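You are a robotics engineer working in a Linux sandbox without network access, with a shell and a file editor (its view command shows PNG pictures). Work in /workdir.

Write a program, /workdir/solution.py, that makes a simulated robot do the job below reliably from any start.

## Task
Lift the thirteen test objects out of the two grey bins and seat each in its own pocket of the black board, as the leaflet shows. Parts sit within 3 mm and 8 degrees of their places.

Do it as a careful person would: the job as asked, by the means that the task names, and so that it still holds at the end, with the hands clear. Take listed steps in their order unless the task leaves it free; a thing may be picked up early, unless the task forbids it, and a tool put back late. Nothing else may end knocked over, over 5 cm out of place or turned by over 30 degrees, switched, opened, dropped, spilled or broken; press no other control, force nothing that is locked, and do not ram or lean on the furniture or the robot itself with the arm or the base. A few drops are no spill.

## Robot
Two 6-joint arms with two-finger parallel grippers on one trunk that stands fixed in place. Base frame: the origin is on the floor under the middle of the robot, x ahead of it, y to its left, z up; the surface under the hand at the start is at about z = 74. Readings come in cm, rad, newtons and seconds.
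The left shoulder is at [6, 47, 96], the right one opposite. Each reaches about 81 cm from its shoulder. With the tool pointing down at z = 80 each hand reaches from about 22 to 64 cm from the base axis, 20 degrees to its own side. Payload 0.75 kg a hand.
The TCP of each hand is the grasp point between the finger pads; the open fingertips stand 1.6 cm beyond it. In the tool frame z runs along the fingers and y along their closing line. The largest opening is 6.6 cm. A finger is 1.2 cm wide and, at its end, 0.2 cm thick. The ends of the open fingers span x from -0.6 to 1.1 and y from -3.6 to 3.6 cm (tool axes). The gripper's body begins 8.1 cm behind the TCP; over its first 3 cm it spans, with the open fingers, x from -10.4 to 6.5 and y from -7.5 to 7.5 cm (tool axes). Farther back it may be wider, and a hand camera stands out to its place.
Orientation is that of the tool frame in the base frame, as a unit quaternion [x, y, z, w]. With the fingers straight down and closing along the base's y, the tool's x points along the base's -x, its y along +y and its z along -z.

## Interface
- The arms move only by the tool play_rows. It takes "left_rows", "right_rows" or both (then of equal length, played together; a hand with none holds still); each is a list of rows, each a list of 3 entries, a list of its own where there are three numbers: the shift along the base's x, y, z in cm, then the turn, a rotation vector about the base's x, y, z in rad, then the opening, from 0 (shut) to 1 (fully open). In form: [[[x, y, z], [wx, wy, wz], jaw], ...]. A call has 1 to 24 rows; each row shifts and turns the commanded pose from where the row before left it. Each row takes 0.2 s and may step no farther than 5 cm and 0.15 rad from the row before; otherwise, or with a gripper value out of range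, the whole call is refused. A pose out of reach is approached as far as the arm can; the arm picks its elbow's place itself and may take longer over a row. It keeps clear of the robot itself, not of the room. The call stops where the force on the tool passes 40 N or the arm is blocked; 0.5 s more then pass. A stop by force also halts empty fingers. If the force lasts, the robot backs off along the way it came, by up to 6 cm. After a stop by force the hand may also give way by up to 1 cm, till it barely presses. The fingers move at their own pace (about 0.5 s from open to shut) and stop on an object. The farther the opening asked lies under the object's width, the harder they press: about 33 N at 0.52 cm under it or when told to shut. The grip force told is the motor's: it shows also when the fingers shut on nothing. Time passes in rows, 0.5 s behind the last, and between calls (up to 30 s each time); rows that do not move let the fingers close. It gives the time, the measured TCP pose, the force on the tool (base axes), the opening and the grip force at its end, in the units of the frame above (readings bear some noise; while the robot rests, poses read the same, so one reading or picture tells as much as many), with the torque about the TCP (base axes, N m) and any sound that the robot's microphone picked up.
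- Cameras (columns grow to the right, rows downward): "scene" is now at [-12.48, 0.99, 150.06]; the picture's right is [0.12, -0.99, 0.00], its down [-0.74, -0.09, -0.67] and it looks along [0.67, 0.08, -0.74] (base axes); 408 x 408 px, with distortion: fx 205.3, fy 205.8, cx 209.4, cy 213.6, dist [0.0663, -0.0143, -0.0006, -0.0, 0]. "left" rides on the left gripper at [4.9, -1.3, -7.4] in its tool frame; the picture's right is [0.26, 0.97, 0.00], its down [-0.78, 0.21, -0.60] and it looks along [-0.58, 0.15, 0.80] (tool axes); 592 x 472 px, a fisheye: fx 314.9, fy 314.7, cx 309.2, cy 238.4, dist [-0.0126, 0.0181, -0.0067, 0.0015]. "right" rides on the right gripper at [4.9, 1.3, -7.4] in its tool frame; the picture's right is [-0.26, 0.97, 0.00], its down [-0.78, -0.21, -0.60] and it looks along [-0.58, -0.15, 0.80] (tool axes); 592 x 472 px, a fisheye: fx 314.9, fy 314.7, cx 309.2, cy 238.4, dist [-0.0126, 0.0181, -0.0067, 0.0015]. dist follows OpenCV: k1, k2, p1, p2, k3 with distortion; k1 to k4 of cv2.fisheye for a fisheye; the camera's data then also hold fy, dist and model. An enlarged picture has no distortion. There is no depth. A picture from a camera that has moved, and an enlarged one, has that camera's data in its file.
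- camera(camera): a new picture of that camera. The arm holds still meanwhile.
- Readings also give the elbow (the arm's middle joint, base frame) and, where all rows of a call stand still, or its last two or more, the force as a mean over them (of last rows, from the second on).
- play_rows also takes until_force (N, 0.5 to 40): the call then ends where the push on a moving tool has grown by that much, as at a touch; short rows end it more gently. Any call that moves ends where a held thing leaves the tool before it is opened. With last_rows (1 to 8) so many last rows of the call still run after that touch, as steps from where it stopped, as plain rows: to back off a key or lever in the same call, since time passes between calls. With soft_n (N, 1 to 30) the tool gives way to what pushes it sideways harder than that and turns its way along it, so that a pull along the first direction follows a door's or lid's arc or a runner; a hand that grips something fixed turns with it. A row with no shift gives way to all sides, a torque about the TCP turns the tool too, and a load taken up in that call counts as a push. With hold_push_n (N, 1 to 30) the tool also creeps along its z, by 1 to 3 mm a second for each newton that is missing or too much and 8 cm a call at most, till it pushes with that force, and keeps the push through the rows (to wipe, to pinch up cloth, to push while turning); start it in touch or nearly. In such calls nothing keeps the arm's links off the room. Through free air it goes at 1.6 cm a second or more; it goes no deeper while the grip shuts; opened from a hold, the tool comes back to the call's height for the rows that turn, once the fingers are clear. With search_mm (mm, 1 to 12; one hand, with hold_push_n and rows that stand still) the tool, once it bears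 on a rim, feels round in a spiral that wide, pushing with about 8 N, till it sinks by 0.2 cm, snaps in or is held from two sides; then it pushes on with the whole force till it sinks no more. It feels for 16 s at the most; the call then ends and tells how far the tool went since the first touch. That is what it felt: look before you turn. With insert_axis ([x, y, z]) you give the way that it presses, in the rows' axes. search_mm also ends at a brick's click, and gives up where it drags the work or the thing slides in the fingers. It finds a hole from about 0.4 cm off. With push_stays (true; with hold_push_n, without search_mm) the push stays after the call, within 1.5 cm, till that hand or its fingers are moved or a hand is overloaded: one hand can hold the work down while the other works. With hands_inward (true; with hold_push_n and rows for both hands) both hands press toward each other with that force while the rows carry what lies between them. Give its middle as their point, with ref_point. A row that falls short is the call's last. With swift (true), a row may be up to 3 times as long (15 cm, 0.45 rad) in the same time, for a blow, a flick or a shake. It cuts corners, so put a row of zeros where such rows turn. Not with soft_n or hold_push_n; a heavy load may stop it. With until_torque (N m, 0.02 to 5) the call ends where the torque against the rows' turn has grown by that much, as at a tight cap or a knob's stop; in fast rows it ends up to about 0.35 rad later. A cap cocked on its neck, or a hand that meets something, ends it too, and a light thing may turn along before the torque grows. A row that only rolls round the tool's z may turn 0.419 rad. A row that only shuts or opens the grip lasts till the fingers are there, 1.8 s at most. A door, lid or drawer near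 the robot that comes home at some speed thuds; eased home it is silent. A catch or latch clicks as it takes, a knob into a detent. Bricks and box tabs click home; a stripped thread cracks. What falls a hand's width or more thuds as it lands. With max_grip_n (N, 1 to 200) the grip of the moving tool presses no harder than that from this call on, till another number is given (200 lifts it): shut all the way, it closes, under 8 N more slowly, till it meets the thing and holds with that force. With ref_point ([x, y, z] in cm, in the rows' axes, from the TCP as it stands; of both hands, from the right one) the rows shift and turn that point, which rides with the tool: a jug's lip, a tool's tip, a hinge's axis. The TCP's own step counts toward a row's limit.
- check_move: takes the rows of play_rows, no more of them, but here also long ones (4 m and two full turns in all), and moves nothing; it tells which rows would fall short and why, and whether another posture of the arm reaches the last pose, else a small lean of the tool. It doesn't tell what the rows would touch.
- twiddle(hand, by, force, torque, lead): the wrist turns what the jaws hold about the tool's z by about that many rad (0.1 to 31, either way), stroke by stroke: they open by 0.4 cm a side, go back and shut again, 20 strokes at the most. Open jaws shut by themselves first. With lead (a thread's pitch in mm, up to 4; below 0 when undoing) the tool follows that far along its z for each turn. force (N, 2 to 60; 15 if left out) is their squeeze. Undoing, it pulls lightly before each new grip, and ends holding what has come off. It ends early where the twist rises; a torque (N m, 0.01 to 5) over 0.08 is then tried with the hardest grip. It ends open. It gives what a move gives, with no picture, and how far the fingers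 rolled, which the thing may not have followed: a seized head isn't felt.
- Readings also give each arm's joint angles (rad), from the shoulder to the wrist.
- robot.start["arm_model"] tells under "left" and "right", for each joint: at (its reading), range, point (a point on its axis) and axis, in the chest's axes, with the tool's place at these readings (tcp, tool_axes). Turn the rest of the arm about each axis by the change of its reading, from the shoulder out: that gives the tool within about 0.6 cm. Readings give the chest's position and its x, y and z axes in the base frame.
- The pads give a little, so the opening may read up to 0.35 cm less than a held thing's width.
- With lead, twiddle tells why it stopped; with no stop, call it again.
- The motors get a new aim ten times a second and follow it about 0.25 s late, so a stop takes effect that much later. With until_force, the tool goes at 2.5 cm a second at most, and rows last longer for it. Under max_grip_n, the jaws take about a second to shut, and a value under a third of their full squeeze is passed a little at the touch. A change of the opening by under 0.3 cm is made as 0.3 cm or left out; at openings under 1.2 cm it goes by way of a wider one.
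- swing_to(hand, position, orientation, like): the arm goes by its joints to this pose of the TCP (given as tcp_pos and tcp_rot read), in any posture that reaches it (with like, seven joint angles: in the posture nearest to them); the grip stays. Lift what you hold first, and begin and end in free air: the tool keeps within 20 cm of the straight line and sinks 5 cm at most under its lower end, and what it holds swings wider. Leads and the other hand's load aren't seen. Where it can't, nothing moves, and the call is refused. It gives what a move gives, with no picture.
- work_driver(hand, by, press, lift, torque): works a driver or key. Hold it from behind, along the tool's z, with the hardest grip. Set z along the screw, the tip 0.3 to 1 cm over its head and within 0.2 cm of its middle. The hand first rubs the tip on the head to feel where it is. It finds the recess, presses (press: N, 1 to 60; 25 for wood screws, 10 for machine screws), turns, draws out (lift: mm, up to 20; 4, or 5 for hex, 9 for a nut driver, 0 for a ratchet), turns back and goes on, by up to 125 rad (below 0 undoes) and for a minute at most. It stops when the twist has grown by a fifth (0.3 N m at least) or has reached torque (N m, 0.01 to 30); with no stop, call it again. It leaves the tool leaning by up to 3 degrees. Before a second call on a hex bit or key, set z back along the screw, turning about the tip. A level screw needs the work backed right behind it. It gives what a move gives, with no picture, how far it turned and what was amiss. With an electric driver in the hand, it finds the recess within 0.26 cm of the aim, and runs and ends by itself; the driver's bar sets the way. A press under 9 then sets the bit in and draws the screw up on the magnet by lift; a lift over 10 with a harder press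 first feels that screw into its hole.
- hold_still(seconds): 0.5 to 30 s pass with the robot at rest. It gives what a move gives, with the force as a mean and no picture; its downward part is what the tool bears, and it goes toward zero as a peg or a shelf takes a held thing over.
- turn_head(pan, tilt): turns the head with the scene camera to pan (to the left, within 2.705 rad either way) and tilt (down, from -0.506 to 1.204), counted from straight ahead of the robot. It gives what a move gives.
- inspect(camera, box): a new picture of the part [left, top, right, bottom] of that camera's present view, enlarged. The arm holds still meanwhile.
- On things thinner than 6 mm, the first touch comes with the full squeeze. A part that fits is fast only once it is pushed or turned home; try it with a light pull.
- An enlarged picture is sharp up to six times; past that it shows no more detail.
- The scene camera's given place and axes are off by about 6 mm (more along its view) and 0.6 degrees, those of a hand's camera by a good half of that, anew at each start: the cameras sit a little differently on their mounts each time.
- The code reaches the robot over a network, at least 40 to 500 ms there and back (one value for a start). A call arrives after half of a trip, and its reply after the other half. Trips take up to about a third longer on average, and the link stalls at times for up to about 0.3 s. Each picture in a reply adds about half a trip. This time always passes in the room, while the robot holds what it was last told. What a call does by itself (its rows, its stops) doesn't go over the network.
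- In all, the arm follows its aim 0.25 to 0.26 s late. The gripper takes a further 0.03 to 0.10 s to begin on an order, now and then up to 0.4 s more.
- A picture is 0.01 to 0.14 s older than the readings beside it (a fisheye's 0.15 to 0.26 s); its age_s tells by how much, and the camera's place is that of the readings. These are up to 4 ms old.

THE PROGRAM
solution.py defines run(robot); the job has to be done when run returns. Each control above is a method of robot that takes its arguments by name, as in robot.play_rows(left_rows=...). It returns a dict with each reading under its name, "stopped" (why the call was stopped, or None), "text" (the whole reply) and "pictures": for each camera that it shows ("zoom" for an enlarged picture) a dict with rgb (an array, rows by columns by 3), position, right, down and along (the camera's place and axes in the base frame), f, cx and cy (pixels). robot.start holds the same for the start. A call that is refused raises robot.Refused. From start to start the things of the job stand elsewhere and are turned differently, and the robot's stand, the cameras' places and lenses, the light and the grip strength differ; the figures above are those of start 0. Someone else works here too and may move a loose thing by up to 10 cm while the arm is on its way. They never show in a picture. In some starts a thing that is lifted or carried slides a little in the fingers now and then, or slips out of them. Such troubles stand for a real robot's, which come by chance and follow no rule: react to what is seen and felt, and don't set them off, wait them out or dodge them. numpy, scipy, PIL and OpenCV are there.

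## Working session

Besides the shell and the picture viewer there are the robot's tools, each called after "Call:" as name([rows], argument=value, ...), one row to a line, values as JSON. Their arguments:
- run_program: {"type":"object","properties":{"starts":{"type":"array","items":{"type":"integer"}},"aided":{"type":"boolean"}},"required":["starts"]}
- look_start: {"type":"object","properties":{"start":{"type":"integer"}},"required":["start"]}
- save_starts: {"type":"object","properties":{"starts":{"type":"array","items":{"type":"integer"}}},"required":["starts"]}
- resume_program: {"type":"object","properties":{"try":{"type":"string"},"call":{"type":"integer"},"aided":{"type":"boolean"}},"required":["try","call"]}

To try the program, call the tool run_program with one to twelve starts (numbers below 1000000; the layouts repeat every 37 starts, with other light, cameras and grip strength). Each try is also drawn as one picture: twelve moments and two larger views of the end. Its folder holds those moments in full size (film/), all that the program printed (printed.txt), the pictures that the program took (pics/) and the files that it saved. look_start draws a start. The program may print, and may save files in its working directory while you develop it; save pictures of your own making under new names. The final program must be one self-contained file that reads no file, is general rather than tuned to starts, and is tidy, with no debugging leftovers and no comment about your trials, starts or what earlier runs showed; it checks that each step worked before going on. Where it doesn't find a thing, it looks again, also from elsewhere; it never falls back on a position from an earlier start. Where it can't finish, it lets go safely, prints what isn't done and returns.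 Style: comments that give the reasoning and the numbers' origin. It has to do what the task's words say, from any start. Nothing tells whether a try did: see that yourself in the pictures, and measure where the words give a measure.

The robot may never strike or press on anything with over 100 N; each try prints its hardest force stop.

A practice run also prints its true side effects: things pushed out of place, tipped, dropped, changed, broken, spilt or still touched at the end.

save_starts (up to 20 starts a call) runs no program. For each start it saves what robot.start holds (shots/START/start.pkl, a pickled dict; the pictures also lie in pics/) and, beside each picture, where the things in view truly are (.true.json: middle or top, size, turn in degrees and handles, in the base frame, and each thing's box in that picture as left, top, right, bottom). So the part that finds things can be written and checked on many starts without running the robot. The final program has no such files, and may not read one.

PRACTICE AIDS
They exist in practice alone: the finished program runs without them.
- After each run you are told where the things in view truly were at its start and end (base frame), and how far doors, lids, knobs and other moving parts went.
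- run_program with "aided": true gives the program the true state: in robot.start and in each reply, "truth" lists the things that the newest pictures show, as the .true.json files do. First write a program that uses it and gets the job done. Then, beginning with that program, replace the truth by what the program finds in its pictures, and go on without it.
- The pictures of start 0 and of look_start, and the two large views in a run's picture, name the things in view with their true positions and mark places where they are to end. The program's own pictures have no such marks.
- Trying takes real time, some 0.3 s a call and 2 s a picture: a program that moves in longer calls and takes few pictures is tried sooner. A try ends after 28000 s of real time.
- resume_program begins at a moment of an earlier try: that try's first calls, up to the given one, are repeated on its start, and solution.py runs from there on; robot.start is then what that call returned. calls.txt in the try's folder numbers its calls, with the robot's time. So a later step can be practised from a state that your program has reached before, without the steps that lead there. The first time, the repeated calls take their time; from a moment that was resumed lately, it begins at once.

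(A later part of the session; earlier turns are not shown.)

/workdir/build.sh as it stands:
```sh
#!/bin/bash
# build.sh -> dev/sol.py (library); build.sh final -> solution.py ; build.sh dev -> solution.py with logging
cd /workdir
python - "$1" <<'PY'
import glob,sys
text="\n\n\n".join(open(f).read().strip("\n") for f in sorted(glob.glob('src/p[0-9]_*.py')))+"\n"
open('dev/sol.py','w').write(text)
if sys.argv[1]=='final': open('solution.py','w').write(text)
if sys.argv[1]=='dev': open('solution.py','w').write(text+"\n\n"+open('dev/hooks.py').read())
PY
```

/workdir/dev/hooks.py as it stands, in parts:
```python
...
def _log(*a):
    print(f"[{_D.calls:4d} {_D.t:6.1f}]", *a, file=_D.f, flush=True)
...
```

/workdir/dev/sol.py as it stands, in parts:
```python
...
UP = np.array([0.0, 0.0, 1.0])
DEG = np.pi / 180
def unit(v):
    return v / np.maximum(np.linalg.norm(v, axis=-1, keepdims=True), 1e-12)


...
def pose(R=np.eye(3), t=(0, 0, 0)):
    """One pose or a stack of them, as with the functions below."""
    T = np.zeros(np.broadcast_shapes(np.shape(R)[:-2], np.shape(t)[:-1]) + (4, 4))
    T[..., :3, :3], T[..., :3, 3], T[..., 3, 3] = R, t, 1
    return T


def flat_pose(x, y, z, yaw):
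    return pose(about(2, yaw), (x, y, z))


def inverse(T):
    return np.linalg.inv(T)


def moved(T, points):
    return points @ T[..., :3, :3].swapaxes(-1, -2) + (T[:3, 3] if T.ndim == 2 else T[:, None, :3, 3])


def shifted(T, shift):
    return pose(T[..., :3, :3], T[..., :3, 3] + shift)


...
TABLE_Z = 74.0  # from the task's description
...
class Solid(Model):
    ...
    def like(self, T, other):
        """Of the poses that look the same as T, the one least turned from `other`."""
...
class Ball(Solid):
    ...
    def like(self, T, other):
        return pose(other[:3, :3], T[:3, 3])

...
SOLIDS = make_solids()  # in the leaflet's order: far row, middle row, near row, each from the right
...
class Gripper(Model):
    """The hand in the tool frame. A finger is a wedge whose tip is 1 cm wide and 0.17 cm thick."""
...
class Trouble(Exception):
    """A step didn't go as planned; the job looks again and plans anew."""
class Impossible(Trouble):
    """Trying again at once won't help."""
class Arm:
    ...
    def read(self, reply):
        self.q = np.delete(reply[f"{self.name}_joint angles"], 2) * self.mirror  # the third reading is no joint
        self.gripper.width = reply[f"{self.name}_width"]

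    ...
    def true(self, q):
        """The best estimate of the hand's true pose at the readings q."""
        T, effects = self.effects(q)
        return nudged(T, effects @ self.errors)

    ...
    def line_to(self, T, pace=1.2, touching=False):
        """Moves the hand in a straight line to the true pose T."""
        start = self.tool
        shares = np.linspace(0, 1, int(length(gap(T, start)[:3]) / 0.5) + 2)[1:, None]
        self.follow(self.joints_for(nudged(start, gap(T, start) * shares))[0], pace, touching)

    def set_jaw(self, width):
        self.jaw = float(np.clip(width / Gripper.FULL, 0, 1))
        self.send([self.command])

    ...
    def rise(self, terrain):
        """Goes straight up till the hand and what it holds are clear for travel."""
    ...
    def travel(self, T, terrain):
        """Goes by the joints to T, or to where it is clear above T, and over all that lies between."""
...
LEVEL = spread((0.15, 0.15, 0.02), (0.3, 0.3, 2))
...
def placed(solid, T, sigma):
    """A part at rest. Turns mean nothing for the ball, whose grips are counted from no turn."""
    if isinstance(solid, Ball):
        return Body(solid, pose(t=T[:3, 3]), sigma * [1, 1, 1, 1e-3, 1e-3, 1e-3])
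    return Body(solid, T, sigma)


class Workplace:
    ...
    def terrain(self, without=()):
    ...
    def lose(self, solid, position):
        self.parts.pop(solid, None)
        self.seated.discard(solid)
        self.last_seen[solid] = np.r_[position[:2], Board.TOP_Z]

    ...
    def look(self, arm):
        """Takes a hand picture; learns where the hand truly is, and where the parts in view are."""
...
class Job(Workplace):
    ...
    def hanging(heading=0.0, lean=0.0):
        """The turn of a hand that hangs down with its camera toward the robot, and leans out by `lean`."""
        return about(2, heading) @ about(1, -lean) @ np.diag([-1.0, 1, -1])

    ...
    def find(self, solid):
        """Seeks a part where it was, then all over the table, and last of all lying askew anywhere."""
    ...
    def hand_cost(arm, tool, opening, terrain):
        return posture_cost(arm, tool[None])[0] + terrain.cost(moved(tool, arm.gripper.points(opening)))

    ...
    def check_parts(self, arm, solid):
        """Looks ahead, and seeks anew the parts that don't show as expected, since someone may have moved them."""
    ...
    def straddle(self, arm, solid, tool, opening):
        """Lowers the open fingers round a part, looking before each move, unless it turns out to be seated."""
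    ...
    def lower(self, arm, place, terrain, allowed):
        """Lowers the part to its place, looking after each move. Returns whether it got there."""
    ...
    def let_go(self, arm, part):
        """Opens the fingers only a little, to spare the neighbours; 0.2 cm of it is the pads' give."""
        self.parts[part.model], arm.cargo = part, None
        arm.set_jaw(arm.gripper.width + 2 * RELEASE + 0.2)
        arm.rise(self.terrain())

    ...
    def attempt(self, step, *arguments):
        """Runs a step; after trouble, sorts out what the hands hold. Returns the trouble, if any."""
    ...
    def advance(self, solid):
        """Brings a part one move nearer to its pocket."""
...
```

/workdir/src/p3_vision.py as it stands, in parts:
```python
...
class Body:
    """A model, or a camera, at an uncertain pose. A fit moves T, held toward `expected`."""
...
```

```bash
cd /workdir && cat src/p6_workplace.py; cat dev/hooks.py; cat dev/ov.py; cat dev/pl1.py
```

```text
# ----------------------------------------------------------------------------------------------
# The workplace: what stands where, and the looks that tell it.
# ----------------------------------------------------------------------------------------------

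# How far a part may be from where it was last seen: on a level floor, askew, and in its pocket's play.
LEVEL = spread((0.15, 0.15, 0.02), (0.3, 0.3, 2))
ASKEW = spread(0.25, 4)
SEATED = spread((0.06, 0.06, 0.03), (0.5, 0.5, 1.5))


def placed(solid, T, sigma):
    """A part at rest. Turns mean nothing for the ball, whose grips are counted from no turn."""
    if isinstance(solid, Ball):
        return Body(solid, pose(t=T[:3, 3]), sigma * [1, 1, 1, 1e-3, 1e-3, 1e-3])
    return Body(solid, T, sigma)


class Workplace:
    """A right fit finds 0.7 to 1 of its edge samples and a wrong one mostly under half; hence the bounds on support."""

    def __init__(self, robot):
        self.robot, self.arms = robot, [Arm(robot, "left"), Arm(robot, "right")]
        self.board, self.bins, self.scene, self.wide = None, [], None, None
        self.parts = {}  # the parts that rest somewhere known, as Bodies
        self.seated = set()
        self.last_seen = {}  # where each missing part was
        self.mirages = []  # (solid, position) of finds that a closer look didn't bear out
        self.casts = {}  # each camera's colour cast

    def seat(self, solid):
        return self.board.T @ self.board.model.seat(solid)

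    def bodies(self, without=()):
        return [self.board, *self.bins, *[part for solid, part in self.parts.items() if solid not in without]]

    def terrain(self, without=()):
        if self.board is None:
            return Terrain([])
        floors = [Convex(np.vstack([at_height(box.model.floor, z) for z in (0, -1)])).at(box.T) for box in self.bins]
        # The leaflet leans back from at least 2 cm behind the board; this wedge takes it in wherever it stands.
        leaflet = Convex([(x, y, z) for x in (-38, 38) for y, z in ((12.5, -2), (27, 25), (35, 25), (35, -2))])
        lumps = [lump for body in self.bodies(without) for lump in body.lumps]
        return Terrain([*lumps, *floors, leaflet.at(self.board.T)])

    def lose(self, solid, position):
        self.parts.pop(solid, None)
        self.seated.discard(solid)
        self.last_seen[solid] = np.r_[position[:2], Board.TOP_Z]

    def tint(self, name, view, camera):
        """Gives a view its camera's colour cast, taken from the board and the bins, which are nearly neutral."""
        uv = view.pixels(camera, np.vstack([moved(body.T, at_height(grid((10, 1), (10, 1)), 0))
                                            for body in (self.board, *self.bins)]))
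        if view.contains(uv).sum() > 200:
            self.casts[name] = np.median(view.chromas(uv[view.contains(uv)]), 0) - chroma((128, 131, 136))
        view.white = self.casts.get(name, view.white)
        return view

    def search(self, view, camera, solids, middle, half, askew=False, blockers=(), least=0.55):
        """Seeks some parts in a square round `middle`. A find that scores over `least` replaces what was known."""
        step = 2.3 * length(middle - camera[:3, 3]) / view.f[0]  # 2.3 px, about what the edge maps bridge
        spots = at_height(grid((half, step), (half, step)) + middle[:2], TABLE_Z)
        for body, outline in [(self.board, self.board.model.outline)] + [(box, box.model.floor) for box in self.bins]:
            spots[inside(outline, moved(inverse(body.T), spots)), 2] = body.T[2, 3]
        sigma = spread(0.4, 8) if askew else spread((0.25, 0.25, 0.03), (0.5, 0.5, 6))
        sought = set(solids)

        def rank(body):
            """Of two finds that score alike, the one nearer to where the part was is the likelier."""
            return 0.01 * length(body.T[:3, 3] - self.last_seen.get(body.model, body.T[:3, 3])) - body.score

        def downs(solid):
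            """A part that has never been seen is first sought upright, as the kit is set out."""
            return solid.slants() if askew else solid.downs if solid in self.last_seen else solid.downs[:1]

        def believed(body):
            """There are many more ways to lie askew, and so more chance likenesses, which a higher score keeps out."""
            refuted = not blockers and any(solid is body.model and length(body.T[:3, 3] - spot) < 1.5
                                           for solid, spot in self.mirages)
            return body.score > least + 0.15 * askew and not refuted and self.has_room(body, sought, askew)

        # Coloured parts come first; what they explain can't then be taken for a grey one.
        for coloured in sorted({solid.coloured for solid in solids}, reverse=True):
            known = self.bodies(sought)
            rest = view if coloured else view.without(camera, known, blockers)
            lumps = [*blockers, *[lump for body in known[1:] for lump in body.lumps]]
            candidates = [body for solid in solids if solid.coloured == coloured
                          for body in find_part(solid, rest, camera, spots, downs(solid), sigma, lumps)]
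            for body in sorted(candidates, key=rank):
                if body.model in sought and believed(body):
                    self.parts[body.model] = placed(body.model, body.T, ASKEW if askew else LEVEL)
                    sought.discard(body.model)
        return not sought

    def has_room(self, part, without, askew):
        """Whether a part reaches no deeper into other things than a fit can be off; askew, it may dip into a pocket."""
        points = np.vstack([lump.centre + share * (lump.corners - lump.centre)
                            for lump in part.lumps for share in (0.3, 0.65, 1)])
        return all(lump.distance(points).min() > (-0.12 if body in self.bins and not askew else -0.5)
                   for body in self.bodies(without) if not (askew and body is self.board) for lump in body.lumps)

    # The scene camera.

    def zoom(self, point, half):
        """An enlarged picture that takes in `half` cm to either side of a point; it is sharp up to six times."""
        middle = self.wide.pixels(self.scene.T, np.array(point, float))
        depth = self.scene.T[:3, 2] @ (point - self.scene.T[:3, 3])
        size = max(half * self.wide.f[0] / depth, self.wide.size[0] / 12)
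        left, top = np.clip(middle - size, 0, self.wide.size - 2 * size)
        box = [int(round(side)) for side in (left, top, left + 2 * size, top + 2 * size)]
        return View(self.robot.inspect(camera="scene", box=box)["pictures"]["zoom"])

    def find_fixtures(self, pan):
        """Seeks the board and the bins with the head turned by `pan`. Returns a view of each bin if all are found."""
        self.robot.turn_head(pan=pan, tilt=0.85)  # down at the table 55 cm ahead, in the middle of the arms' reach
        self.wide = View(self.robot.camera(camera="scene")["pictures"]["scene"])
        self.scene = Body(None, self.wide.given, spread(0.8, 0.6))  # as the robot's description says
        found = find_board(self.zoom(np.array([55, 50 * pan, Board.TOP_Z]), 38), self.scene.T, Board())
        if found.support < 0.6:
            return None
        # The board is level and of known height, so what the fit says otherwise is the camera's error.
        level = flat_pose(*found.T[:2, 3], Board.TOP_Z, np.arctan2(found.T[1, 0], found.T[0, 0]))
        self.scene.T = level @ inverse(found.T) @ self.scene.T
        sides = [level @ pose(t=(x, 0, Bin.FLOOR_Z - Board.TOP_Z)) for x in (-Bin.OFFSET, Bin.OFFSET)]
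        views, sigma = [self.zoom(T[:3, 3], 20) for T in (level, *sides)], spread((1, 1, 0), (0, 0, 1))
        board = Body(found.model, level, sigma)
        bins = [Body(Bin(), find_bin(view, self.scene.T, side), sigma) for view, side in zip(views[1:], sides)]
        fit(views, self.scene, [board, *bins], looseness=0.3)
        if min(box.support for box in bins) < 0.35:  # their grey rims are faint against the table
            return None
        self.board, *self.bins = (Body(body.model, body.T) for body in (board, *bins))
        self.seated = board.model.filled
        return views[1:]

    def survey(self):
        """Finds the board, the bins and the parts. The board's measured pose anchors all other poses."""
        views = self.find_fixtures(0) or self.find_fixtures(0.25) or self.find_fixtures(-0.25)
        if not views:
            raise Trouble("the board and its bins aren't in sight")
        # A weak find in one bin is believed only if the other has nothing better.
        for least, (view, box) in itertools.product((0.7, 0.55), zip(views, self.bins)):
            missing = [solid for solid in SOLIDS if solid not in self.parts]
            view = self.tint("scene", view, self.scene.T)
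            self.search(view, self.scene.T, missing, box.T[:3, 3], 13, least=least)

    # The hand cameras.

    def picture(self, arm):
        return View(self.robot.camera(camera=arm.name)["pictures"][arm.name])

    def fingers(self, arm):
        """The fingers, in the hand camera's frame."""
        return [lump.at(inverse(arm.mount)) for lump in arm.gripper.lumps]

    def calibrate(self, arm):
        """Finds where the camera sits on its mount, from the outlines of the open fingers."""
        # It is off by "a good half" of the scene camera's 6 mm, and most along its view.
        view, camera = self.picture(arm), Body(None, arm.mount, spread((0.25, 0.25, 0.35), 0.15))
        shifts = grid((0.7, 0.07), (0.7, 0.07), (0.9, 0.15))
        camera.T = inverse(best_shift(view, camera.T, arm.gripper, np.eye(4), shifts)[1]) @ camera.T
        if fit([view], camera, [Body(arm.gripper, np.eye(4))], looseness=0.3) < 0.5:
            return False
        arm.mount = camera.T
        return True

    def measure_cargo(self, arm, view):
        """Finds how the part lies in the fingers. It can slide between the pads and swing about them."""
        solid, last, camera = arm.cargo.model, arm.cargo.T, Body(None, arm.mount)
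        blockers = [*arm.gripper.lumps, self.board.model.rim.at(inverse(arm.tool) @ self.board.T)]
        lumps = [lump.at(inverse(arm.mount)) for lump in blockers]
        swings = 0 if isinstance(solid, Ball) else 1
        loose = spread((0.25, 0.08, 0.25), swings * np.array([1.5, 4, 2.5]))
        picked = spread((0.06, 0.05, 0.06), swings * np.array([1.5, 1.5, 2]))  # how well a pick tells the pose
        # Its pocket's floor has the part's colour, so poses are judged by edges of any colour.
        plain = copy.copy(view)
        plain.colour_blind = True

        def judged(T):
            body = Body(solid, T, loose / 10)
            fit([plain], camera, [body], lumps, 0, 2)
            return body

        def fitted(T, sigma, looseness):
            body = Body(solid, T, sigma)
            fit([view], camera, [body], lumps, looseness)
            return judged(body.T)

        def better(known, rival):
            """Slides are rare, so a rival has to be clearly better."""
            return rival if rival.evidence > 1.15 * known.evidence and rival.support > known.support + 0.15 else known

        best = better(judged(last) if arm.cargo.support else fitted(last, picked, 2), fitted(last, loose, 0.5))
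        if best.support < max(0.88 * arm.cargo.support, 0.7):
            # It seems to have slid, so all that the pads could still hold is swept.
            shifts = grid((2, 0.09), (0, 1), (2, 0.09))
            turns = np.vstack([grid((0, 1), (swings * 48, 4), (0, 1)),
                               grid((swings * 16, 8), (0, 1), (swings * 16, 8))]) * DEG
            candidates = [best_shift(view, arm.mount, solid, T, shifts, blockers, 8)
                          for T in nudged(last, np.c_[0 * turns, turns])]
            rivals = [fitted(T, loose, 0.3) for T in distinct(candidates, 8, 0.4)]
            best = better(best, max(rivals, key=lambda body: body.evidence))
        arm.cargo = best

    def look(self, arm):
        """Takes a hand picture; learns where the hand truly is, and where the parts in view are."""
        view, blockers = self.picture(arm), self.fingers(arm)
        if arm.cargo:
            self.measure_cargo(arm, view)
            blockers += [lump.at(inverse(arm.mount)) for lump in arm.cargo.lumps]
        camera, bodies = arm.expected_camera(), self.bodies()
        sure = camera.prior.diagonal()[3:].max() < (1.2 * DEG) ** 2  # near enough for a fit without a sweep

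        def fitted(T, looseness):
            camera.T = T
            for body in bodies:
                body.T = body.expected
            return fit([view], camera, bodies, blockers, looseness)

        if not sure or fitted(camera.expected, 1.0) < 0.4:
            unmoved = Body(None, camera.expected, camera.prior)
            starts = (T for reach in (3.5, 8) for T in aim_camera(view, unmoved, bodies, blockers, reach))
            # Where little is in view, the expected pose is worth more than a poor match elsewhere.
            if not any(fitted(T, 0.7) > 0.55 for T in starts):
                fitted(camera.expected, 0.5)
                if not sure:
                    camera.T, camera.covariance = camera.expected, camera.prior
                    for body in bodies:
                        body.support = 0.0
        arm.learn(camera)
        # A loose part that showed well is now known better than before.
        for solid, part in self.parts.items():
            part.T = part.expected = part.T if part.support > 0.45 and solid not in self.seated else part.expected
        return self.tint(arm.name, view, camera.T)

    def hand_search(self, arm, view, solids, middle, **options):
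        blockers = [lump.at(arm.tool) for lump in arm.gripper.lumps]
        return self.search(view, arm.tool @ arm.mount, solids, middle, 12, blockers=blockers, **options)
# ---- development hooks (not part of the final program) ----
import os, pickle, time, traceback
np.set_printoptions(linewidth=220, suppress=True, precision=2)
class _D:
    t = 0.0; n = 0; calls = 0; truth = {}; data = []; f = None; job = None; t0 = time.time(); rt = 0.0
def _log(*a):
    print(f"[{_D.calls:4d} {_D.t:6.1f}]", *a, file=_D.f, flush=True)
class _Robot:
    def __init__(s, r): s.r = r; s.start = r.start; s.Refused = r.Refused
    def __getattr__(s, name):
        def call(**kw):
            t0 = time.time(); rep = getattr(s.r, name)(**kw); _D.rt += time.time() - t0; _D.calls += 1
            _D.t = rep.get("time", _D.t); _D.last = rep
            if rep.get("truth"): _D.truth = {t["name"]: t for t in rep["truth"]}
            if rep.get("stopped") or any("reach" in k or "sound" in k for k in rep): _log("  !!", name, rep.get("stopped"), {k: v for k, v in rep.items() if "reach" in k or "sound" in k})
            if name == "play_rows": _D.rows = rep
            if name in ("camera", "inspect"): _D.pic = list(rep["pictures"].values())[0]
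            return rep
        return call
def _six(g): return np.r_[g[:3], g[3:] / DEG]
def _overlay(view, sets, scale=1.5):
    im = cv2.resize((255 * (view.rgb / 255.) ** 0.75).astype(np.uint8), None, fx=scale, fy=scale, interpolation=cv2.INTER_CUBIC)
    for cam, bodies, blockers in sets:
        m = Marks(view, cam, bodies, [l.at(cam) for l in blockers], 5)
        if len(m.uv) < 3: continue
        noise = np.hypot(0.4, 0.02 * m.gain); off, st = m.seek(4 * noise); good = (st > 0) & (np.abs(off) < 2 * noise)
        for (u, v), g in zip((m.uv + 0.5) * scale, good):
            u, v = int(u), int(v); im[max(v - 1, 0):v + 1, max(u - 1, 0):u + 1] = (0, 255, 0) if g else (255, 0, 0)
    return im
def _wrap(cls, name):
    def deco(fn):
        orig = getattr(cls, name)
        setattr(cls, name, lambda self, *a, **k: fn(orig, self, *a, **k))
    return deco
def _state(job):
    return dict(board=job.board.T, bins=[b.T for b in job.bins], parts={s.name: (b.T, b.prior) for s, b in job.parts.items()}, seated=[s.name for s in job.seated])
@_wrap(Workplace, "picture")
def _(orig, self, arm):
    _D.view = orig(self, arm); return _D.view
@_wrap(Workplace, "look")
def _(orig, self, arm, *a, **k):
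    _D.n += 1; before = arm.tool; cargo0 = arm.cargo; t0 = time.time(); r0 = _D.rt
    rec = dict(kind="look", n=_D.n, call=_D.calls, arm=arm.name, q=arm.q, mount=arm.mount, width=arm.gripper.width, before=before, cargo0=cargo0 and (cargo0.model.name, cargo0.T, cargo0.support), state=_state(self))
    try:
        return orig(self, arm, *a, **k)
    finally:
        view = _D.view; cam = arm.tool @ arm.mount; bl = self.fingers(arm); sets = []
        txt = ""
        if arm.cargo:
            sets.append((arm.mount, [arm.cargo], list(bl))); bl = bl + [l.at(inverse(arm.mount)) for l in arm.cargo.lumps]
            txt = f"cargo sup {arm.cargo.support:.2f} d {_six(gap(arm.cargo.T, cargo0.T))}"
            tr = _D.truth.get(arm.cargo.model.name)
            if tr:
                s = arm.cargo.model; c = moved(arm.tool @ arm.cargo.T, np.r_[(s.outline.max(0) + s.outline.min(0)) / 2, 0][None])[0]
                txt += f" est-true {c - tr['centre']} tilt {tr['tilt']}"
        sets.append((cam, self.bodies(), bl))
        seen = " ".join(f"{b.model.name.split()[-1][:3] if b.model.name.startswith(('test','wood')) else b.model.name[:3]}{int(100 * b.support)}" for b in self.bodies() if b.shown > 0.15)
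        _log(f"  look {_D.n} {arm.name[0]} jump {_six(gap(arm.tool, before))} {txt} | {seen} | {time.time() - t0 - (_D.rt - r0):.1f}s")
        rec.update(sup={b.model.name: (b.support, b.shown) for b in self.bodies()}, pic=_D.pic, after=arm.tool, cargo=arm.cargo and (arm.cargo.model.name, arm.cargo.T, arm.cargo.support), truth=_D.truth, given=view.given, cov=getattr(_D, "cov", None))
        rec["pic"] = dict(rec["pic"], rgb=cv2.imencode(".png", rec["pic"]["rgb"])[1]); _D.data.append(rec)
        cv2.imwrite(f"look{_D.n:03d}.jpg", _overlay(view, sets)[:, :, ::-1], [cv2.IMWRITE_JPEG_QUALITY, 85])
@_wrap(Arm, "learn")
def _(orig, self, camera):
    _D.cov = (camera.T, camera.covariance, camera.expected, camera.prior); return orig(self, camera)
@_wrap(Arm, "follow")
def _(orig, self, path, pace, *a, **k):
    q0 = self.q; goal = np.atleast_2d(path)[-1]; off0 = self.offset; bias = self.lags.copy()
    try: return orig(self, path, pace, *a, **k)
    finally:
        e = gap(self.forward(self.q), self.forward(goal))
        _D.data.append(dict(kind="move", arm=self.name, q0=q0, goal=goal, q=self.q, offset=self.offset, off0=off0, bias=bias, tail=np.vstack([q0, path])[-3:], cargo=bool(self.cargo), touching=bool(a and a[0]), pace=pace))
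        _log(f"  move {self.name[0]} by {gap(self.forward(goal), self.forward(q0))[:3]} err {_six(e)} dq {np.rint((self.q - goal) * 1000).astype(int)} F {_D.rows[self.name + '_force']} w {self.gripper.width}")
@_wrap(Arm, "set_jaw")
def _(orig, self, width):
    orig(self, width); _log(f"  jaw {self.name[0]} {width:.2f} -> {self.gripper.width} grip {_D.rows[self.name + '_grasp_force']}")
@_wrap(Workplace, "calibrate")
def _(orig, self, arm):
    m = arm.mount; r = orig(self, arm); _log("calibrate", arm.name, r, _six(gap(arm.mount, m)), "offset", np.rint(arm.offset * 1000))
    cv2.imwrite(f"cal_{arm.name}.jpg", _overlay(_D.view, [(arm.mount, [Body(arm.gripper, np.eye(4))], [])])[:, :, ::-1]); return r
@_wrap(Workplace, "search")
def _(orig, self, view, camera, solids, *a, **k):
    if not solids: return orig(self, view, camera, solids, *a, **k)
    had = dict(self.parts); t0 = time.time(); _D.n += 1
    _D.data.append(dict(kind="search", n=_D.n, pic=dict(_D.pic, rgb=cv2.imencode(".png", _D.pic["rgb"])[1]), camera=camera, solids=[s.name for s in solids], args=a, white=view.white, state=_state(self), truth=_D.truth))
    r = orig(self, view, camera, solids, *a, **k)
    _log(f"search {_D.n} {time.time() - t0:.1f}s for", len(solids) > 1 and len(solids) or solids[0].name, a[2:], k.get("askew", ""), [(s.name[:8], b.T[:3, 3].round(1).tolist(), float(round(b.T[2, 2], 2))) for s, b in self.parts.items() if had.get(s) is not b][:1 if len(solids) > 1 else 9], len(self.parts))
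    cv2.imwrite(f"look{_D.n:03d}.jpg", _overlay(view, [(camera, self.bodies(), [])])[:, :, ::-1]); return r
def _desc(arm, T):
    q, sp = arm.joints_for(T); return f"{arm.name} at {T[:3, 3]} lean {np.degrees(np.arcsin(-T[2, 0])):.0f} q {q} spare {sp:.1f}"
@_wrap(Plan, "first_grip")
def _(orig, self, place):
    r = orig(self, place); _log(f"PICK {self.grips.solid.name} cost {r[0]:.1f} w {self.grips.widths[r[2]]} {_desc(r[1], r[3])}"); return r
@_wrap(Plan, "destination")
def _(orig, self, arm, *a, **k):
    r = orig(self, arm, *a, **k); _log(f" dest {r[1][:3, 3]} tilt {np.degrees(np.arccos(np.clip(r[1][2, 2], -1, 1))):.0f} cost {r[0]:.1f} {_desc(arm, r[2])}"); return r
@_wrap(Job, "miss")
def _(orig, self, arm, place):
    r = orig(self, arm, place); now = arm.tool @ arm.cargo.T
    _log(f"  miss {r[0]:.2f} up {r[1]:.2f} {_six(gap(now, arm.cargo.model.like(place, now)))}"); return r
@_wrap(Job, "sits")
def _(orig, self, view, camera, solid, *a):
    r = orig(self, view, camera, solid, *a); tr = _D.truth.get(solid.name); seat = self.seat(solid)
    if not a: _D.data.append(dict(kind="sits", solid=solid.name, pic=dict(_D.pic, rgb=cv2.imencode(".png", _D.pic["rgb"])[1]), camera=camera, state=_state(self)))
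    _log(("SEATED" if r[1] else "NOT SEATED") if a else ("review ok" if r[1] else "review DOUBT"), solid.name, f"sup {r[0].support:.2f} off", _six(gap(solid.like(r[0].T, seat), seat)), tr and a and (tr["centre"], tr["yaw"], tr["tilt"]) or ""); return r
@_wrap(Job, "set_aside")
def _(orig, self, arm):
    _log("SET ASIDE", arm.cargo.model.name); return orig(self, arm)
@_wrap(Job, "attempt")
def _(orig, self, *a):
    r = orig(self, *a)
    if r is not None and not isinstance(r, Trouble): _log("REFUSED", r)
    return r
_Tinit = Trouble.__init__
def _ti(self, *a): _Tinit(self, *a); _log("TROUBLE", *a)
Trouble.__init__ = _ti
_run = run
def run(robot):
    _D.f = open("log.txt", "w"); _D.data = []; _D.n = _D.calls = 0; _D.t0 = time.time(); _D.rt = 0.0
    if os.path.exists("/workdir/dev/tweak.py"): exec(open("/workdir/dev/tweak.py").read(), globals())
    try: _run(_Robot(robot))
    except Exception: _log(traceback.format_exc()); print(traceback.format_exc()[-200:])
    finally:
        _log(f"END real {time.time() - _D.t0:.0f}s in calls {_D.rt:.0f}s"); pickle.dump(_D.data, open("data.pkl", "wb"))
import re,sys,pickle
from s1 import *
s=BY['oval block']
for run in sys.argv[1:]:
    D=pickle.load(open(f'../runs/{run}/data.pkl','rb')); L={d['n']:i for i,d in enumerate(D) if d['kind']=='look'}
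    lines=open(f'../runs/{run}/log.txt').read().splitlines(); on=False
    for k,l in enumerate(lines):
        if 'PICK' in l: on='oval' in l and 'w 4.6' in l
        m=re.search(r'  look (\d+)',l)
        if m: n=int(m[1])
        if on and ' 0.00 -> ' in l:
            d=D[L[n]]; moves=[]
            for e in D[L[n]+1:]:
                if e['kind']!='move' or e['cargo'] or len(moves)>1 or (moves and not e['touching']): break
                moves.append(e)
            arm=Job(R).arms[d['arm']=='right']
            tool=d['after']@inverse(arm.forward(d['q']))@arm.forward(moves[-1]['q'])
            P=d['state']['parts']['oval block'][0]
            rel=inverse(tool)@P; y=P[:3,:3].T@tool[:3,1]
            h=unit(tool[:3,2]*(1-UP)); off=P[:3,3]-moved(tool,Gripper.PAD)
            print(run[-9:],'look',n,l.split('jaw')[1][:16],'ahead %.2f up %.2f side %.2f'%(off@h,off[2],off@tool[:3,1]),'angle %.1f'%np.degrees(np.arctan(y[1]/y[0])),'lean %.0f'%np.degrees(np.arcsin(-tool[2,0])),'sup %.2f'%d['sup']['oval block'][0], 'moves',len(moves))
from vl import *
import glob,json
class Fake:
    def __init__(s,i): s.start=pickle.load(open(f'/workdir/shots/{i}/start.pkl','rb'))
Y0=[5,5,0,10,5,5,-5,10,5,5,5,-5]
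def desc(arm,T):
    q,sp=arm.joints_for(T); return '%s l%3.0f sp%4.1f q2 %.3f'%(arm.name[0],np.degrees(np.arcsin(-T[2,0])),sp,q[1])
def make(i):
    job=Job(Fake(i))
    t=json.load(open(glob.glob(f'/workdir/shots/{i}/pics/*scene.true.json')[0])); t=t if isinstance(t,list) else t.get('things',t)
    job.parts={BY[x['name']]:placed(BY[x['name']],truth_pose(x),LEVEL) for x in t if x['name'] in BY}
    B=flat_pose(60 if i==10 else 55,Y0[i],75.8,-90*DEG); job.board=Body(Board(),B); job.seated=job.board.model.filled
    job.bins=[Body(Bin(),B@pose(t=(sg*Bin.OFFSET,0,Bin.FLOOR_Z-Board.TOP_Z))) for sg in(-1,1)]
    return job
def route(job,s):
    txt=''; t0=time.time()
    for k in range(4):
        plan,(c,arm,g,T)=job.choose(job.plans(s),lambda p:p.first_grip(job.parts[s].T))
        if c>=HOPELESS: txt+=' HOPELESS'; break
        arm.cargo=Body(s,inverse(plan.grips.tools[g])); arm.gripper.width=plan.grips.widths[g]
        c2,place,T2=plan.destination(arm); is_seat=length(place[:2,3]-job.seat(s)[:2,3])<2
        txt+=' | %.0f w%.1f g%.0f %s'%(c,plan.grips.widths[g],plan.grips.costs[g],desc(arm,T))+(' -> %.0f %s t%.0f'%(c2,desc(arm,T2),np.degrees(np.arccos(min(abs(place[2,2]),1)))) if is_seat else ' z%.1f'%place[2,2])
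        job.parts[s]=placed(s,place,LEVEL); arm.cargo=None
        if is_seat: break
    return '%-8s %.0fs'%(s.name[:8],time.time()-t0)+txt
if __name__=='__main__':
  for i in map(int,sys.argv[1:]):
    job=make(i); print('== layout',i)
    for s in SOLIDS:
        print(route(job,s)); job.parts[s]=Body(s,job.seat(s)); job.seated.add(s)
```

```bash
cd /workdir && ls runs | tail -30; grep -n -A14 "PICK oval.*w 4.6" runs/024_start1009/log.txt | grep -E "PICK|jaw|TROUBLE|cargo|!!| w [0-9]" | cut -c1-230 | sed -E 's/err \[[^]]*\] dq \[[^]]*\]//' | head -90
```

```text
020_start13
020_start14
020_start15
020_start16
020_start17
021_start16
022_start18
022_start19
022_start20
022_start21
022_start22
022_start53
023_start111
023_start121
023_start23
023_start24
023_start25
023_start26
024_start1000
024_start1001
024_start1002
024_start1003
024_start1004
024_start1005
024_start1006
024_start1007
024_start1008
024_start1009
024_start1010
024_start1011
34:[  41  101.2] PICK oval block cost 14.4 w 4.6 right at [39.92  0.12 77.06] lean 60 q [ 1.22  1.08  1.13 -1.18  1.14  2.1 ] spare 3.4
35-[  43  114.5]   move l by [-16.77  54.21  21.61]  F [7.6, 3.1, 2.1] w 3.73
36-[  45  124.5]   move r by [ 12.79  53.96 -18.35]  F [-3.6, -15.2, 3.7] w 6.0
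38-[  47  129.2]   move r by [ 3.94 -0.95 -4.71]  F [-5.8, -14.0, 6.3] w 6.0
40-[  49  132.7]   move r by [-0.04  0.17 -1.33]  F [-2.7, -4.3, 4.5] w 6.0
42-[  51  136.2]   move r by [ 0.01 -0.11 -1.12]  F [-3.1, -7.5, 5.4] w 6.0
43-[  52  139.2]   move r by [0.08 0.28 0.23]  F [0.0, -0.2, -6.3] w 6.0
44-[  53  141.0]   jaw r 0.00 -> 2.67 grip 28.6
45-[  54  142.2]   jaw r 6.03 -> 5.97 grip 0.1
46-[  54  142.2] TROUBLE the fingers didn't close on the oval block as expected
47:[  54  142.2] PICK oval block cost 18.1 w 4.6 right at [40.07  0.16 77.1 ] lean 55 q [ 1.2   1.08  1.09 -1.1   1.14  2.03] spare 3.4
48-[  55  148.0]   move r by [-0.02  0.    2.86]  F [6.9, 17.5, -9.6] w 5.97
49-[  56  151.9]   move r by [-3.19  0.5   4.03]  F [6.3, 18.3, -7.2] w 5.97
52-[  57  151.9] TROUBLE the grip planned for the oval block no longer suits
53:[  57  151.9] PICK oval block cost 18.3 w 4.6 right at [40.65 -0.32 77.07] lean 55 q [ 0.66  0.97  1.32  1.32  0.93 -2.04] spare 6.5
54-[  59  165.4]   move r by [ 4.03 -3.16  0.52]  F [1.4, 1.5, 3.9] w 5.97
56-[  61  169.9]   move r by [-0.7   3.31 -4.69]  F [-9.2, -8.4, 5.4] w 5.97
58-[  63  173.4]   move r by [ 0.07  0.12 -1.09]  F [-10.3, -7.9, 5.7] w 5.97
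60-[  65  176.7]   move r by [ 0.1   0.02 -0.92]  F [-10.4, -7.0, 5.9] w 5.97
61-[  66  178.4]   jaw r 0.00 -> 4.41 grip 29.6
62-[  67  181.6]   move r by [-0.02 -0.01  1.54]  F [13.0, 11.1, -10.0] w 4.41
63-[  68  181.6]   look 21 r jump [ 0.05 -0.04 -0.01 -0.    0.08 -0.11] cargo sup 0.94 d [-0.08 -0.04 -0.03  0.3  -0.11  0.13] | boa64 bin11 | 0.2s
65-[  69  184.7]   !! play_rows stopped in row 5 (right hand): the held thing left the tool; the commanded pose is now the measured one {}
66-[  69  184.7] TROUBLE right arm: stopped in row 5 (right hand): the held thing left the tool; the commanded pose is now the measured one
67-[  69  184.7]   move r by [25.74 -7.53  1.03]  F [-3.7, -2.7, 0.9] w 0.0
92:[  97  268.1] PICK oval block cost 19.4 w 4.6 right at [ 40.26 -13.47  77.12] lean 55 q [ 1.06  1.07  1.1  -0.8   1.58  2.32] spare 3.5
93-[  99  278.0]   move r by [-2.28  2.51  3.8 ]  F [-3.7, -9.0, 4.0] w 6.05
95-[ 101  282.7]   move r by [ 1.74 -2.85 -4.65]  F [1.0, 4.2, 2.8] w 6.05
97-[ 103  286.4]   move r by [ 0.11  0.11 -1.12]  F [-2.6, -5.4, 4.5] w 6.05
99-[ 105  289.8]   move r by [-0.03 -0.16 -1.03]  F [-1.7, -2.8, 4.1] w 6.05
100-[ 106  291.6]   jaw r 0.00 -> 2.57 grip 28.9
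101-[ 107  292.9]   jaw r 6.03 -> 5.97 grip 0.1
102-[ 107  292.9] TROUBLE the fingers didn't close on the oval block as expected
103:[ 107  292.9] PICK oval block cost 20.2 w 4.6 right at [ 39.93 -13.51  77.11] lean 55 q [ 1.07  1.06  1.13 -0.82  1.56  2.33] spare 3.9
104-[ 108  299.7]   move r by [-0.02 -0.01  3.19]  F [7.6, 11.9, -8.7] w 5.97
105-[ 109  303.7]   move r by [-1.85  2.68  3.84]  F [-6.1, -16.2, 4.1] w 5.97
108-[ 110  303.7] TROUBLE the grip planned for the oval block no longer suits
109-[ 110  303.7] PICK oval block cost 24.6 w 2.8 right at [ 39.84 -13.6   77.28] lean 0 q [0.76 0.72 1.48 0.02 0.96 1.56] spare 11.6
110-[ 111  313.8]   move r by [ 1.5  -2.29 -0.05]  F [11.7, 11.4, -3.9] w 4.27
112-[ 113  318.3]   move r by [ 0.22  0.04 -4.79]  F [0.5, 0.9, 4.2] w 4.27
114-[ 115  321.9]   move r by [-0.07  0.1  -1.16]  F [-0.7, -2.1, 3.8] w 4.27
116-[ 117  325.3]   move r by [ 0.08  0.01 -0.93]  F [-4.1, -3.0, 3.4] w 4.27
117-[ 118  327.1]   jaw r 0.00 -> 2.63 grip 29.1
275:[ 250  675.5] PICK oval block cost 21.5 w 4.6 right at [ 39.81 -13.45  77.06] lean 55 q [ 1.07  1.06  1.11 -0.81  1.58  2.34] spare 3.7
276-[ 252  689.6]   move l by [-42.74  39.67  20.07]  F [9.1, 2.4, 2.1] w 5.39
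277-[ 254  698.3]   move r by [ 14.27  41.77 -17.75]  F [-0.2, -0.7, 1.6] w 5.99
279-[ 256  702.9]   move r by [ 2.09 -2.74 -4.42]  F [-2.4, -3.2, 4.5] w 5.99
281-[ 258  706.3]   move r by [ 0.15  0.04 -1.19]  F [-6.0, -10.2, 4.0] w 5.99
283-[ 260  709.7]   move r by [ 0.01  0.31 -0.79]  F [-7.1, -12.3, 6.6] w 5.99
284-[ 261  711.9]   jaw r 0.00 -> 1.93 grip 28.7
285-[ 262  713.2]   jaw r 6.03 -> 6.03 grip 0.1
286-[ 262  713.2] TROUBLE the fingers didn't close on the oval block as expected
287:[ 262  713.2] PICK oval block cost 21.9 w 4.6 right at [ 39.97 -13.51  77.07] lean 55 q [ 1.06  1.07  1.11 -0.81  1.58  2.33] spare 3.6
288-[ 263  719.3]   move r by [-0.03 -0.01  3.12]  F [8.7, 15.7, -8.7] w 6.03
289-[ 264  723.2]   move r by [-1.92  2.44  3.81]  F [-5.2, -12.0, 3.0] w 6.03
292-[ 265  723.2] TROUBLE the grip planned for the oval block no longer suits
293-[ 265  723.2] PICK oval block cost 25.9 w 2.8 right at [ 38.41 -11.02  77.24] lean 0 q [ 0.82  0.75  1.42  0.04  1.   -1.27] spare 10.5
294-[ 267  736.6]   move r by [ 0.17  0.25 -0.03]  F [7.2, 8.3, -4.1] w 4.33
296-[ 269  741.3]   move r by [ 0.18  0.12 -4.68]  F [1.1, 1.2, 5.0] w 4.33
298-[ 271  744.7]   move r by [-0.01  0.03 -1.08]  F [-0.2, -0.6, 3.6] w 4.33
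300-[ 273  748.1]   move r by [ 0.    0.04 -1.  ]  F [1.4, 1.1, 5.3] w 4.33
301-[ 274  749.9]   jaw r 0.00 -> 2.64 grip 28.9
312:[ 284  773.1] PICK oval block cost 21.9 w 4.6 right at [ 40.26 -13.47  77.12] lean 55 q [ 1.06  1.07  1.09 -0.81  1.58  2.32] spare 3.5
313-[ 286  783.8]   move r by [-2.21  2.65  3.77]  F [-0.9, -1.1, 1.3] w 6.04
315-[ 288  788.3]   move r by [ 1.81 -2.8  -4.55]  F [2.5, 4.7, 2.3] w 6.04
317-[ 290  791.6]   move r by [ 0.08 -0.12 -1.09]  F [-2.2, -2.9, 4.2] w 6.04
319-[ 292  794.9]   move r by [-0.06  0.12 -0.92]  F [-3.3, -6.1, 5.2] w 6.04
320-[ 293  796.7]   jaw r 0.00 -> 2.82 grip 29.1
321-[ 294  798.0]   jaw r 6.03 -> 6.02 grip 0.1
322-[ 294  798.0] TROUBLE the fingers didn't close on the oval block as expected
323:[ 294  798.0] PICK oval block cost 22.0 w 4.6 right at [ 40.12 -13.53  77.09] lean 55 q [ 1.06  1.06  1.11 -0.81  1.57  2.32] spare 3.7
324-[ 295  805.4]   move r by [-0.03 -0.01  3.08]  F [8.4, 13.7, -8.9] w 6.02
325-[ 296  809.3]   move r by [-2.01  2.53  3.82]  F [-6.6, -15.9, 3.3] w 6.02
328-[ 297  809.3] TROUBLE the grip planned for the oval block no longer suits
329-[ 297  809.3] PICK oval block cost 26.5 w 2.8 right at [ 40.86 -14.26  77.29] lean 20 q [ 0.86  0.84  1.29 -0.31  1.23  2.23] spare 8.2
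330-[ 298  818.0]   move r by [ 1.85 -1.7   0.24]  F [11.4, 14.5, -4.1] w 4.32
332-[ 300  822.6]   move r by [ 0.64 -1.42 -4.73]  F [-2.1, -1.3, 4.5] w 4.32
334-[ 302  826.1]   move r by [ 0.04  0.09 -1.22]  F [-7.3, -9.4, 1.7] w 4.32
336-[ 304  829.6]   move r by [-0.09  0.01 -1.13]  F [-9.5, -10.1, 4.7] w 4.32
337-[ 305  830.9]   jaw r 0.00 -> 2.65 grip 29.0
348:[ 315  854.2] PICK oval block cost 22.0 w 4.6 right at [39.99  0.11 77.12] lean 55 q [ 1.2   1.07  1.11 -1.1   1.13  2.02] spare 3.6
349-[ 317  863.6]   move r by [-3.27  0.17  3.5 ]  F [2.3, -0.2, 4.0] w 6.05
351-[ 319  868.1]   move r by [ 3.23 -0.69 -4.58]  F [-3.6, -5.2, 4.5] w 6.05
353-[ 321  871.4]   move r by [ 0.    0.03 -1.21]  F [-6.8, -13.5, 6.5] w 6.05
355-[ 323  875.1]   move r by [-0.01  0.05 -0.93]  F [-3.4, -8.1, 5.7] w 6.05
356-[ 324  877.8]   move r by [0.02 0.16 0.21]  F [6.7, 15.3, -8.8] w 6.05
357-[ 325  879.6]   jaw r 0.00 -> 4.43 grip 28.5
358-[ 326  882.4]   move r by [-0.02 -0.    1.53]  F [6.4, 14.2, -9.6] w 4.43
359-[ 327  882.4]   look 111 r jump [-0.01 -0.03 -0.   -0.04 -0.13  0.  ] cargo sup 0.84 d [-0.04 -0.07 -0.02  0.52  1.55  0.08] | boa66 bin5 bin22 cro77 | 0.2s
361-[ 328  886.6]   !! play_rows stopped in row 10 (right hand): the held thing left the tool; the commanded pose is now the measured one {}
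```

```bash
cd /workdir && cat > dev/tweak.py <<'EOF'
def _probe(job):
    s = SOLIDS[0]
    job.attempt(job.advance, s)
    home = np.array([40.0, -10.0])
    sets = [(20, 0, 2.3, 200), (20, 0, 2.3, 10), (20, 0.5, 2.3, 200), (20, 0.5, 2.3, 10), (15, 0, 2.3, 200), (15, 0.4, 2.3, 200), (10, 0, 2.3, 200), (10, 0.4, 2.3, 200), (20, 0.9, 2.3, 200)]
    def trial(angle, ahead, z, force):
        if s not in job.parts and not job.find(s): raise Impossible("lost")
        part = job.parts[s].T
        if abs(part[2, 2]) < 0.9: job.advance(s); raise Trouble("was lying")
        yaw = np.arctan2(part[1, 0], part[0, 0]); options = []; terrain = job.terrain([s])
        for sign, twin, arm in itertools.product((1, -1), (0, np.pi), job.arms):
            heading = yaw + twin + sign * angle * DEG - np.pi / 2
            middle = part[:3, 3] + (z - 1.5) * UP + ahead * np.array([np.cos(heading), np.sin(heading), 0])
            tool = pose(job.hanging(heading, 55 * DEG), middle) @ pose(t=-Gripper.PAD)
            options.append((job.hand_cost(arm, tool, 6.0, terrain) + 5 * (arm.side > 0), arm, tool))
        cost, arm, tool = min(options, key=lambda o: o[0])
        if cost > 100: job.advance(s); raise Trouble("no way")
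        grip = inverse(part) @ tool
        job.straddle(arm, s, tool, 6.1)
        job.check_parts(arm, s)
        P = s.like(job.parts[s].T, part); T = arm.tool; y = P[:3, :3].T @ T[:3, 1]; h = unit(T[:3, 2] * (1 - UP)); off = P[:3, 3] - moved(T, Gripper.PAD)
        before = "deep %.2f up %.2f side %.2f ang %.1f" % (-off @ h, off[2], off @ T[:3, 1], np.degrees(np.arctan(y[1] / y[0])))
        arm.read(job.robot.play_rows(**{arm.name + "_rows": [[[0, 0, 0], [0, 0, 0], round(arm.jaw, 2)]]}, max_grip_n=force))
        arm.set_jaw(0); w = [arm.gripper.width]
        arm.read(job.robot.hold_still(seconds=1.5)); w.append(arm.gripper.width); angs = []
        def report(x): _log("RESULT", (angle, ahead, z, force), arm.name[0], before, "w", w, "ang", angs, x)
        if w[-1] < 3.9:
            report("SPUN"); arm.set_jaw(6.4); arm.rise(job.terrain()); arm.line_to(arm.tool @ pose(t=(0, 0, -3))); job.lose(s, P[:3, 3]); return
        arm.cargo = Body(s, inverse(T) @ P); job.parts.pop(s); terrain = job.terrain()
        def see():
            job.look(arm); y = arm.cargo.T[1, :3]; angs.append(round(float(np.degrees(np.arctan(y[1] / y[0]))), 1)); w.append(arm.gripper.width)
        try:
            arm.rise(terrain); see()
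            q = arm.q.copy(); q[0] -= 0.45 * (1 if arm.side < 0 else -1) * (1 if abs(T[1, 3] - arm.shoulder[1]) > 30 else -1)
            arm.travel(shifted(arm.true(q), 6 * UP), terrain); see()
            back = shifted(T, np.r_[home - P[:2, 3], 0])
            arm.travel(back, terrain); see()
        except Trouble:
            report("LOST"); raise
        report("HELD")
        now = arm.tool @ arm.cargo.T
        place = flat_pose(*home, TABLE_Z + 1.5, np.arctan2(now[1, 0], now[0, 0]))
        job.lower(arm, place, terrain, 1000); job.let_go(arm, placed(s, place, LEVEL))
    for args in sets * 3:
        job.attempt(trial, *args)
    return {}
Job.do = _probe
EOF
./build.sh dev
```

```text
(no output)
```

Call:
run_program(starts=[1009], aided=true)

```text
start 1009: the program ran to its end; ended at 2723 s after 1314 calls; force stops 0; side effects: none; picture: runs/025_start1009/film.png
truly, at the start (base frame, cm): cross block middle [61.9, -22.0, 76.0], turned -126.0 degrees; small skittle middle [63.7, 49.1, 77.6], turned -70.0 degrees; triangle block middle [53.1, -29.2, 76.0], turned -129.0 degrees; oval block middle [49.7, 31.4, 75.9], turned 138.0 degrees; test cube middle [70.1, -22.4, 76.0], turned 144.0 degrees; wooden spool middle [64.5, -29.9, 76.6], turned 47.0 degrees; t-shaped block middle [56.5, 32.7, 76.0], turned 68.0 degrees; wooden ball middle [56.7, 39.2, 76.5], turned -91.0 degrees; test bar middle [51.4, -20.2, 75.9], turned -121.0 degrees; steel cylinder middle [64.2, 32.9, 76.8], turned -170.0 degrees; half-round block middle [67.7, 43.3, 76.0], turned 119.0 degrees; hexagon block middle [54.1, 45.4, 76.1], turned -103.0 degrees; rubber slab middle [60.1, -36.6, 75.8], turned -8.0 degrees
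truly, at the end (base frame, cm): cross block middle [61.9, -22.0, 76.0], turned -126.0 degrees; small skittle middle [63.7, 49.1, 77.6], turned -70.0 degrees; triangle block middle [53.1, -29.2, 76.0], turned -129.0 degrees; oval block middle [19.0, -47.1, 75.5], turned -93.0 degrees; test cube middle [70.1, -22.4, 76.0], turned 144.0 degrees; wooden spool middle [64.5, -29.9, 76.6], turned 47.0 degrees; t-shaped block middle [56.5, 32.7, 76.0], turned 68.0 degrees; wooden ball middle [56.7, 39.2, 76.5], turned -91.0 degrees; test bar middle [51.4, -20.2, 75.9], turned -121.0 degrees; steel cylinder middle [64.2, 32.9, 76.8], turned -170.0 degrees; half-round block middle [67.7, 43.3, 76.0], turned 119.0 degrees; hexagon block middle [54.1, 45.4, 76.1], turned -103.0 degrees; rubber slab middle [60.1, -36.6, 75.8], turned -8.0 degrees
All thirteen parts are seated.
```

```bash
cd /workdir && grep -E "RESULT|TROUBLE|END" runs/025_start1009/log.txt | cut -c1-200
```

```text
[  56  143.0] TROUBLE right arm: stopped in row 8 (right hand): the held thing left the tool; the commanded pose is now the measured one
[  56  143.0] RESULT (20, 0, 2.3, 200) r deep -0.01 up -0.73 side 0.09 ang 19.4 w [4.36, 4.35] ang [] LOST
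[ 113  250.7] TROUBLE lost
[ 161  348.4] TROUBLE lost
[ 209  443.4] TROUBLE lost
[ 257  545.0] TROUBLE lost
[ 305  639.5] TROUBLE lost
[ 353  733.0] TROUBLE lost
[ 401  826.7] TROUBLE lost
[ 449  923.5] TROUBLE lost
[ 497 1019.6] TROUBLE lost
[ 545 1117.6] TROUBLE lost
[ 593 1217.9] TROUBLE lost
[ 641 1313.5] TROUBLE lost
[ 689 1414.5] TROUBLE lost
[ 737 1518.2] TROUBLE lost
[ 785 1617.2] TROUBLE lost
[ 833 1722.2] TROUBLE lost
[ 881 1821.0] TROUBLE lost
[ 929 1918.7] TROUBLE lost
[ 977 2013.8] TROUBLE lost
[1025 2110.4] TROUBLE lost
[1073 2213.2] TROUBLE lost
[1121 2309.9] TROUBLE lost
[1169 2405.9] TROUBLE lost
[1217 2504.1] TROUBLE lost
[1265 2604.9] TROUBLE lost
[1313 2705.2] TROUBLE lost
[1314 2723.2] END real 3026s in calls 2497s
```

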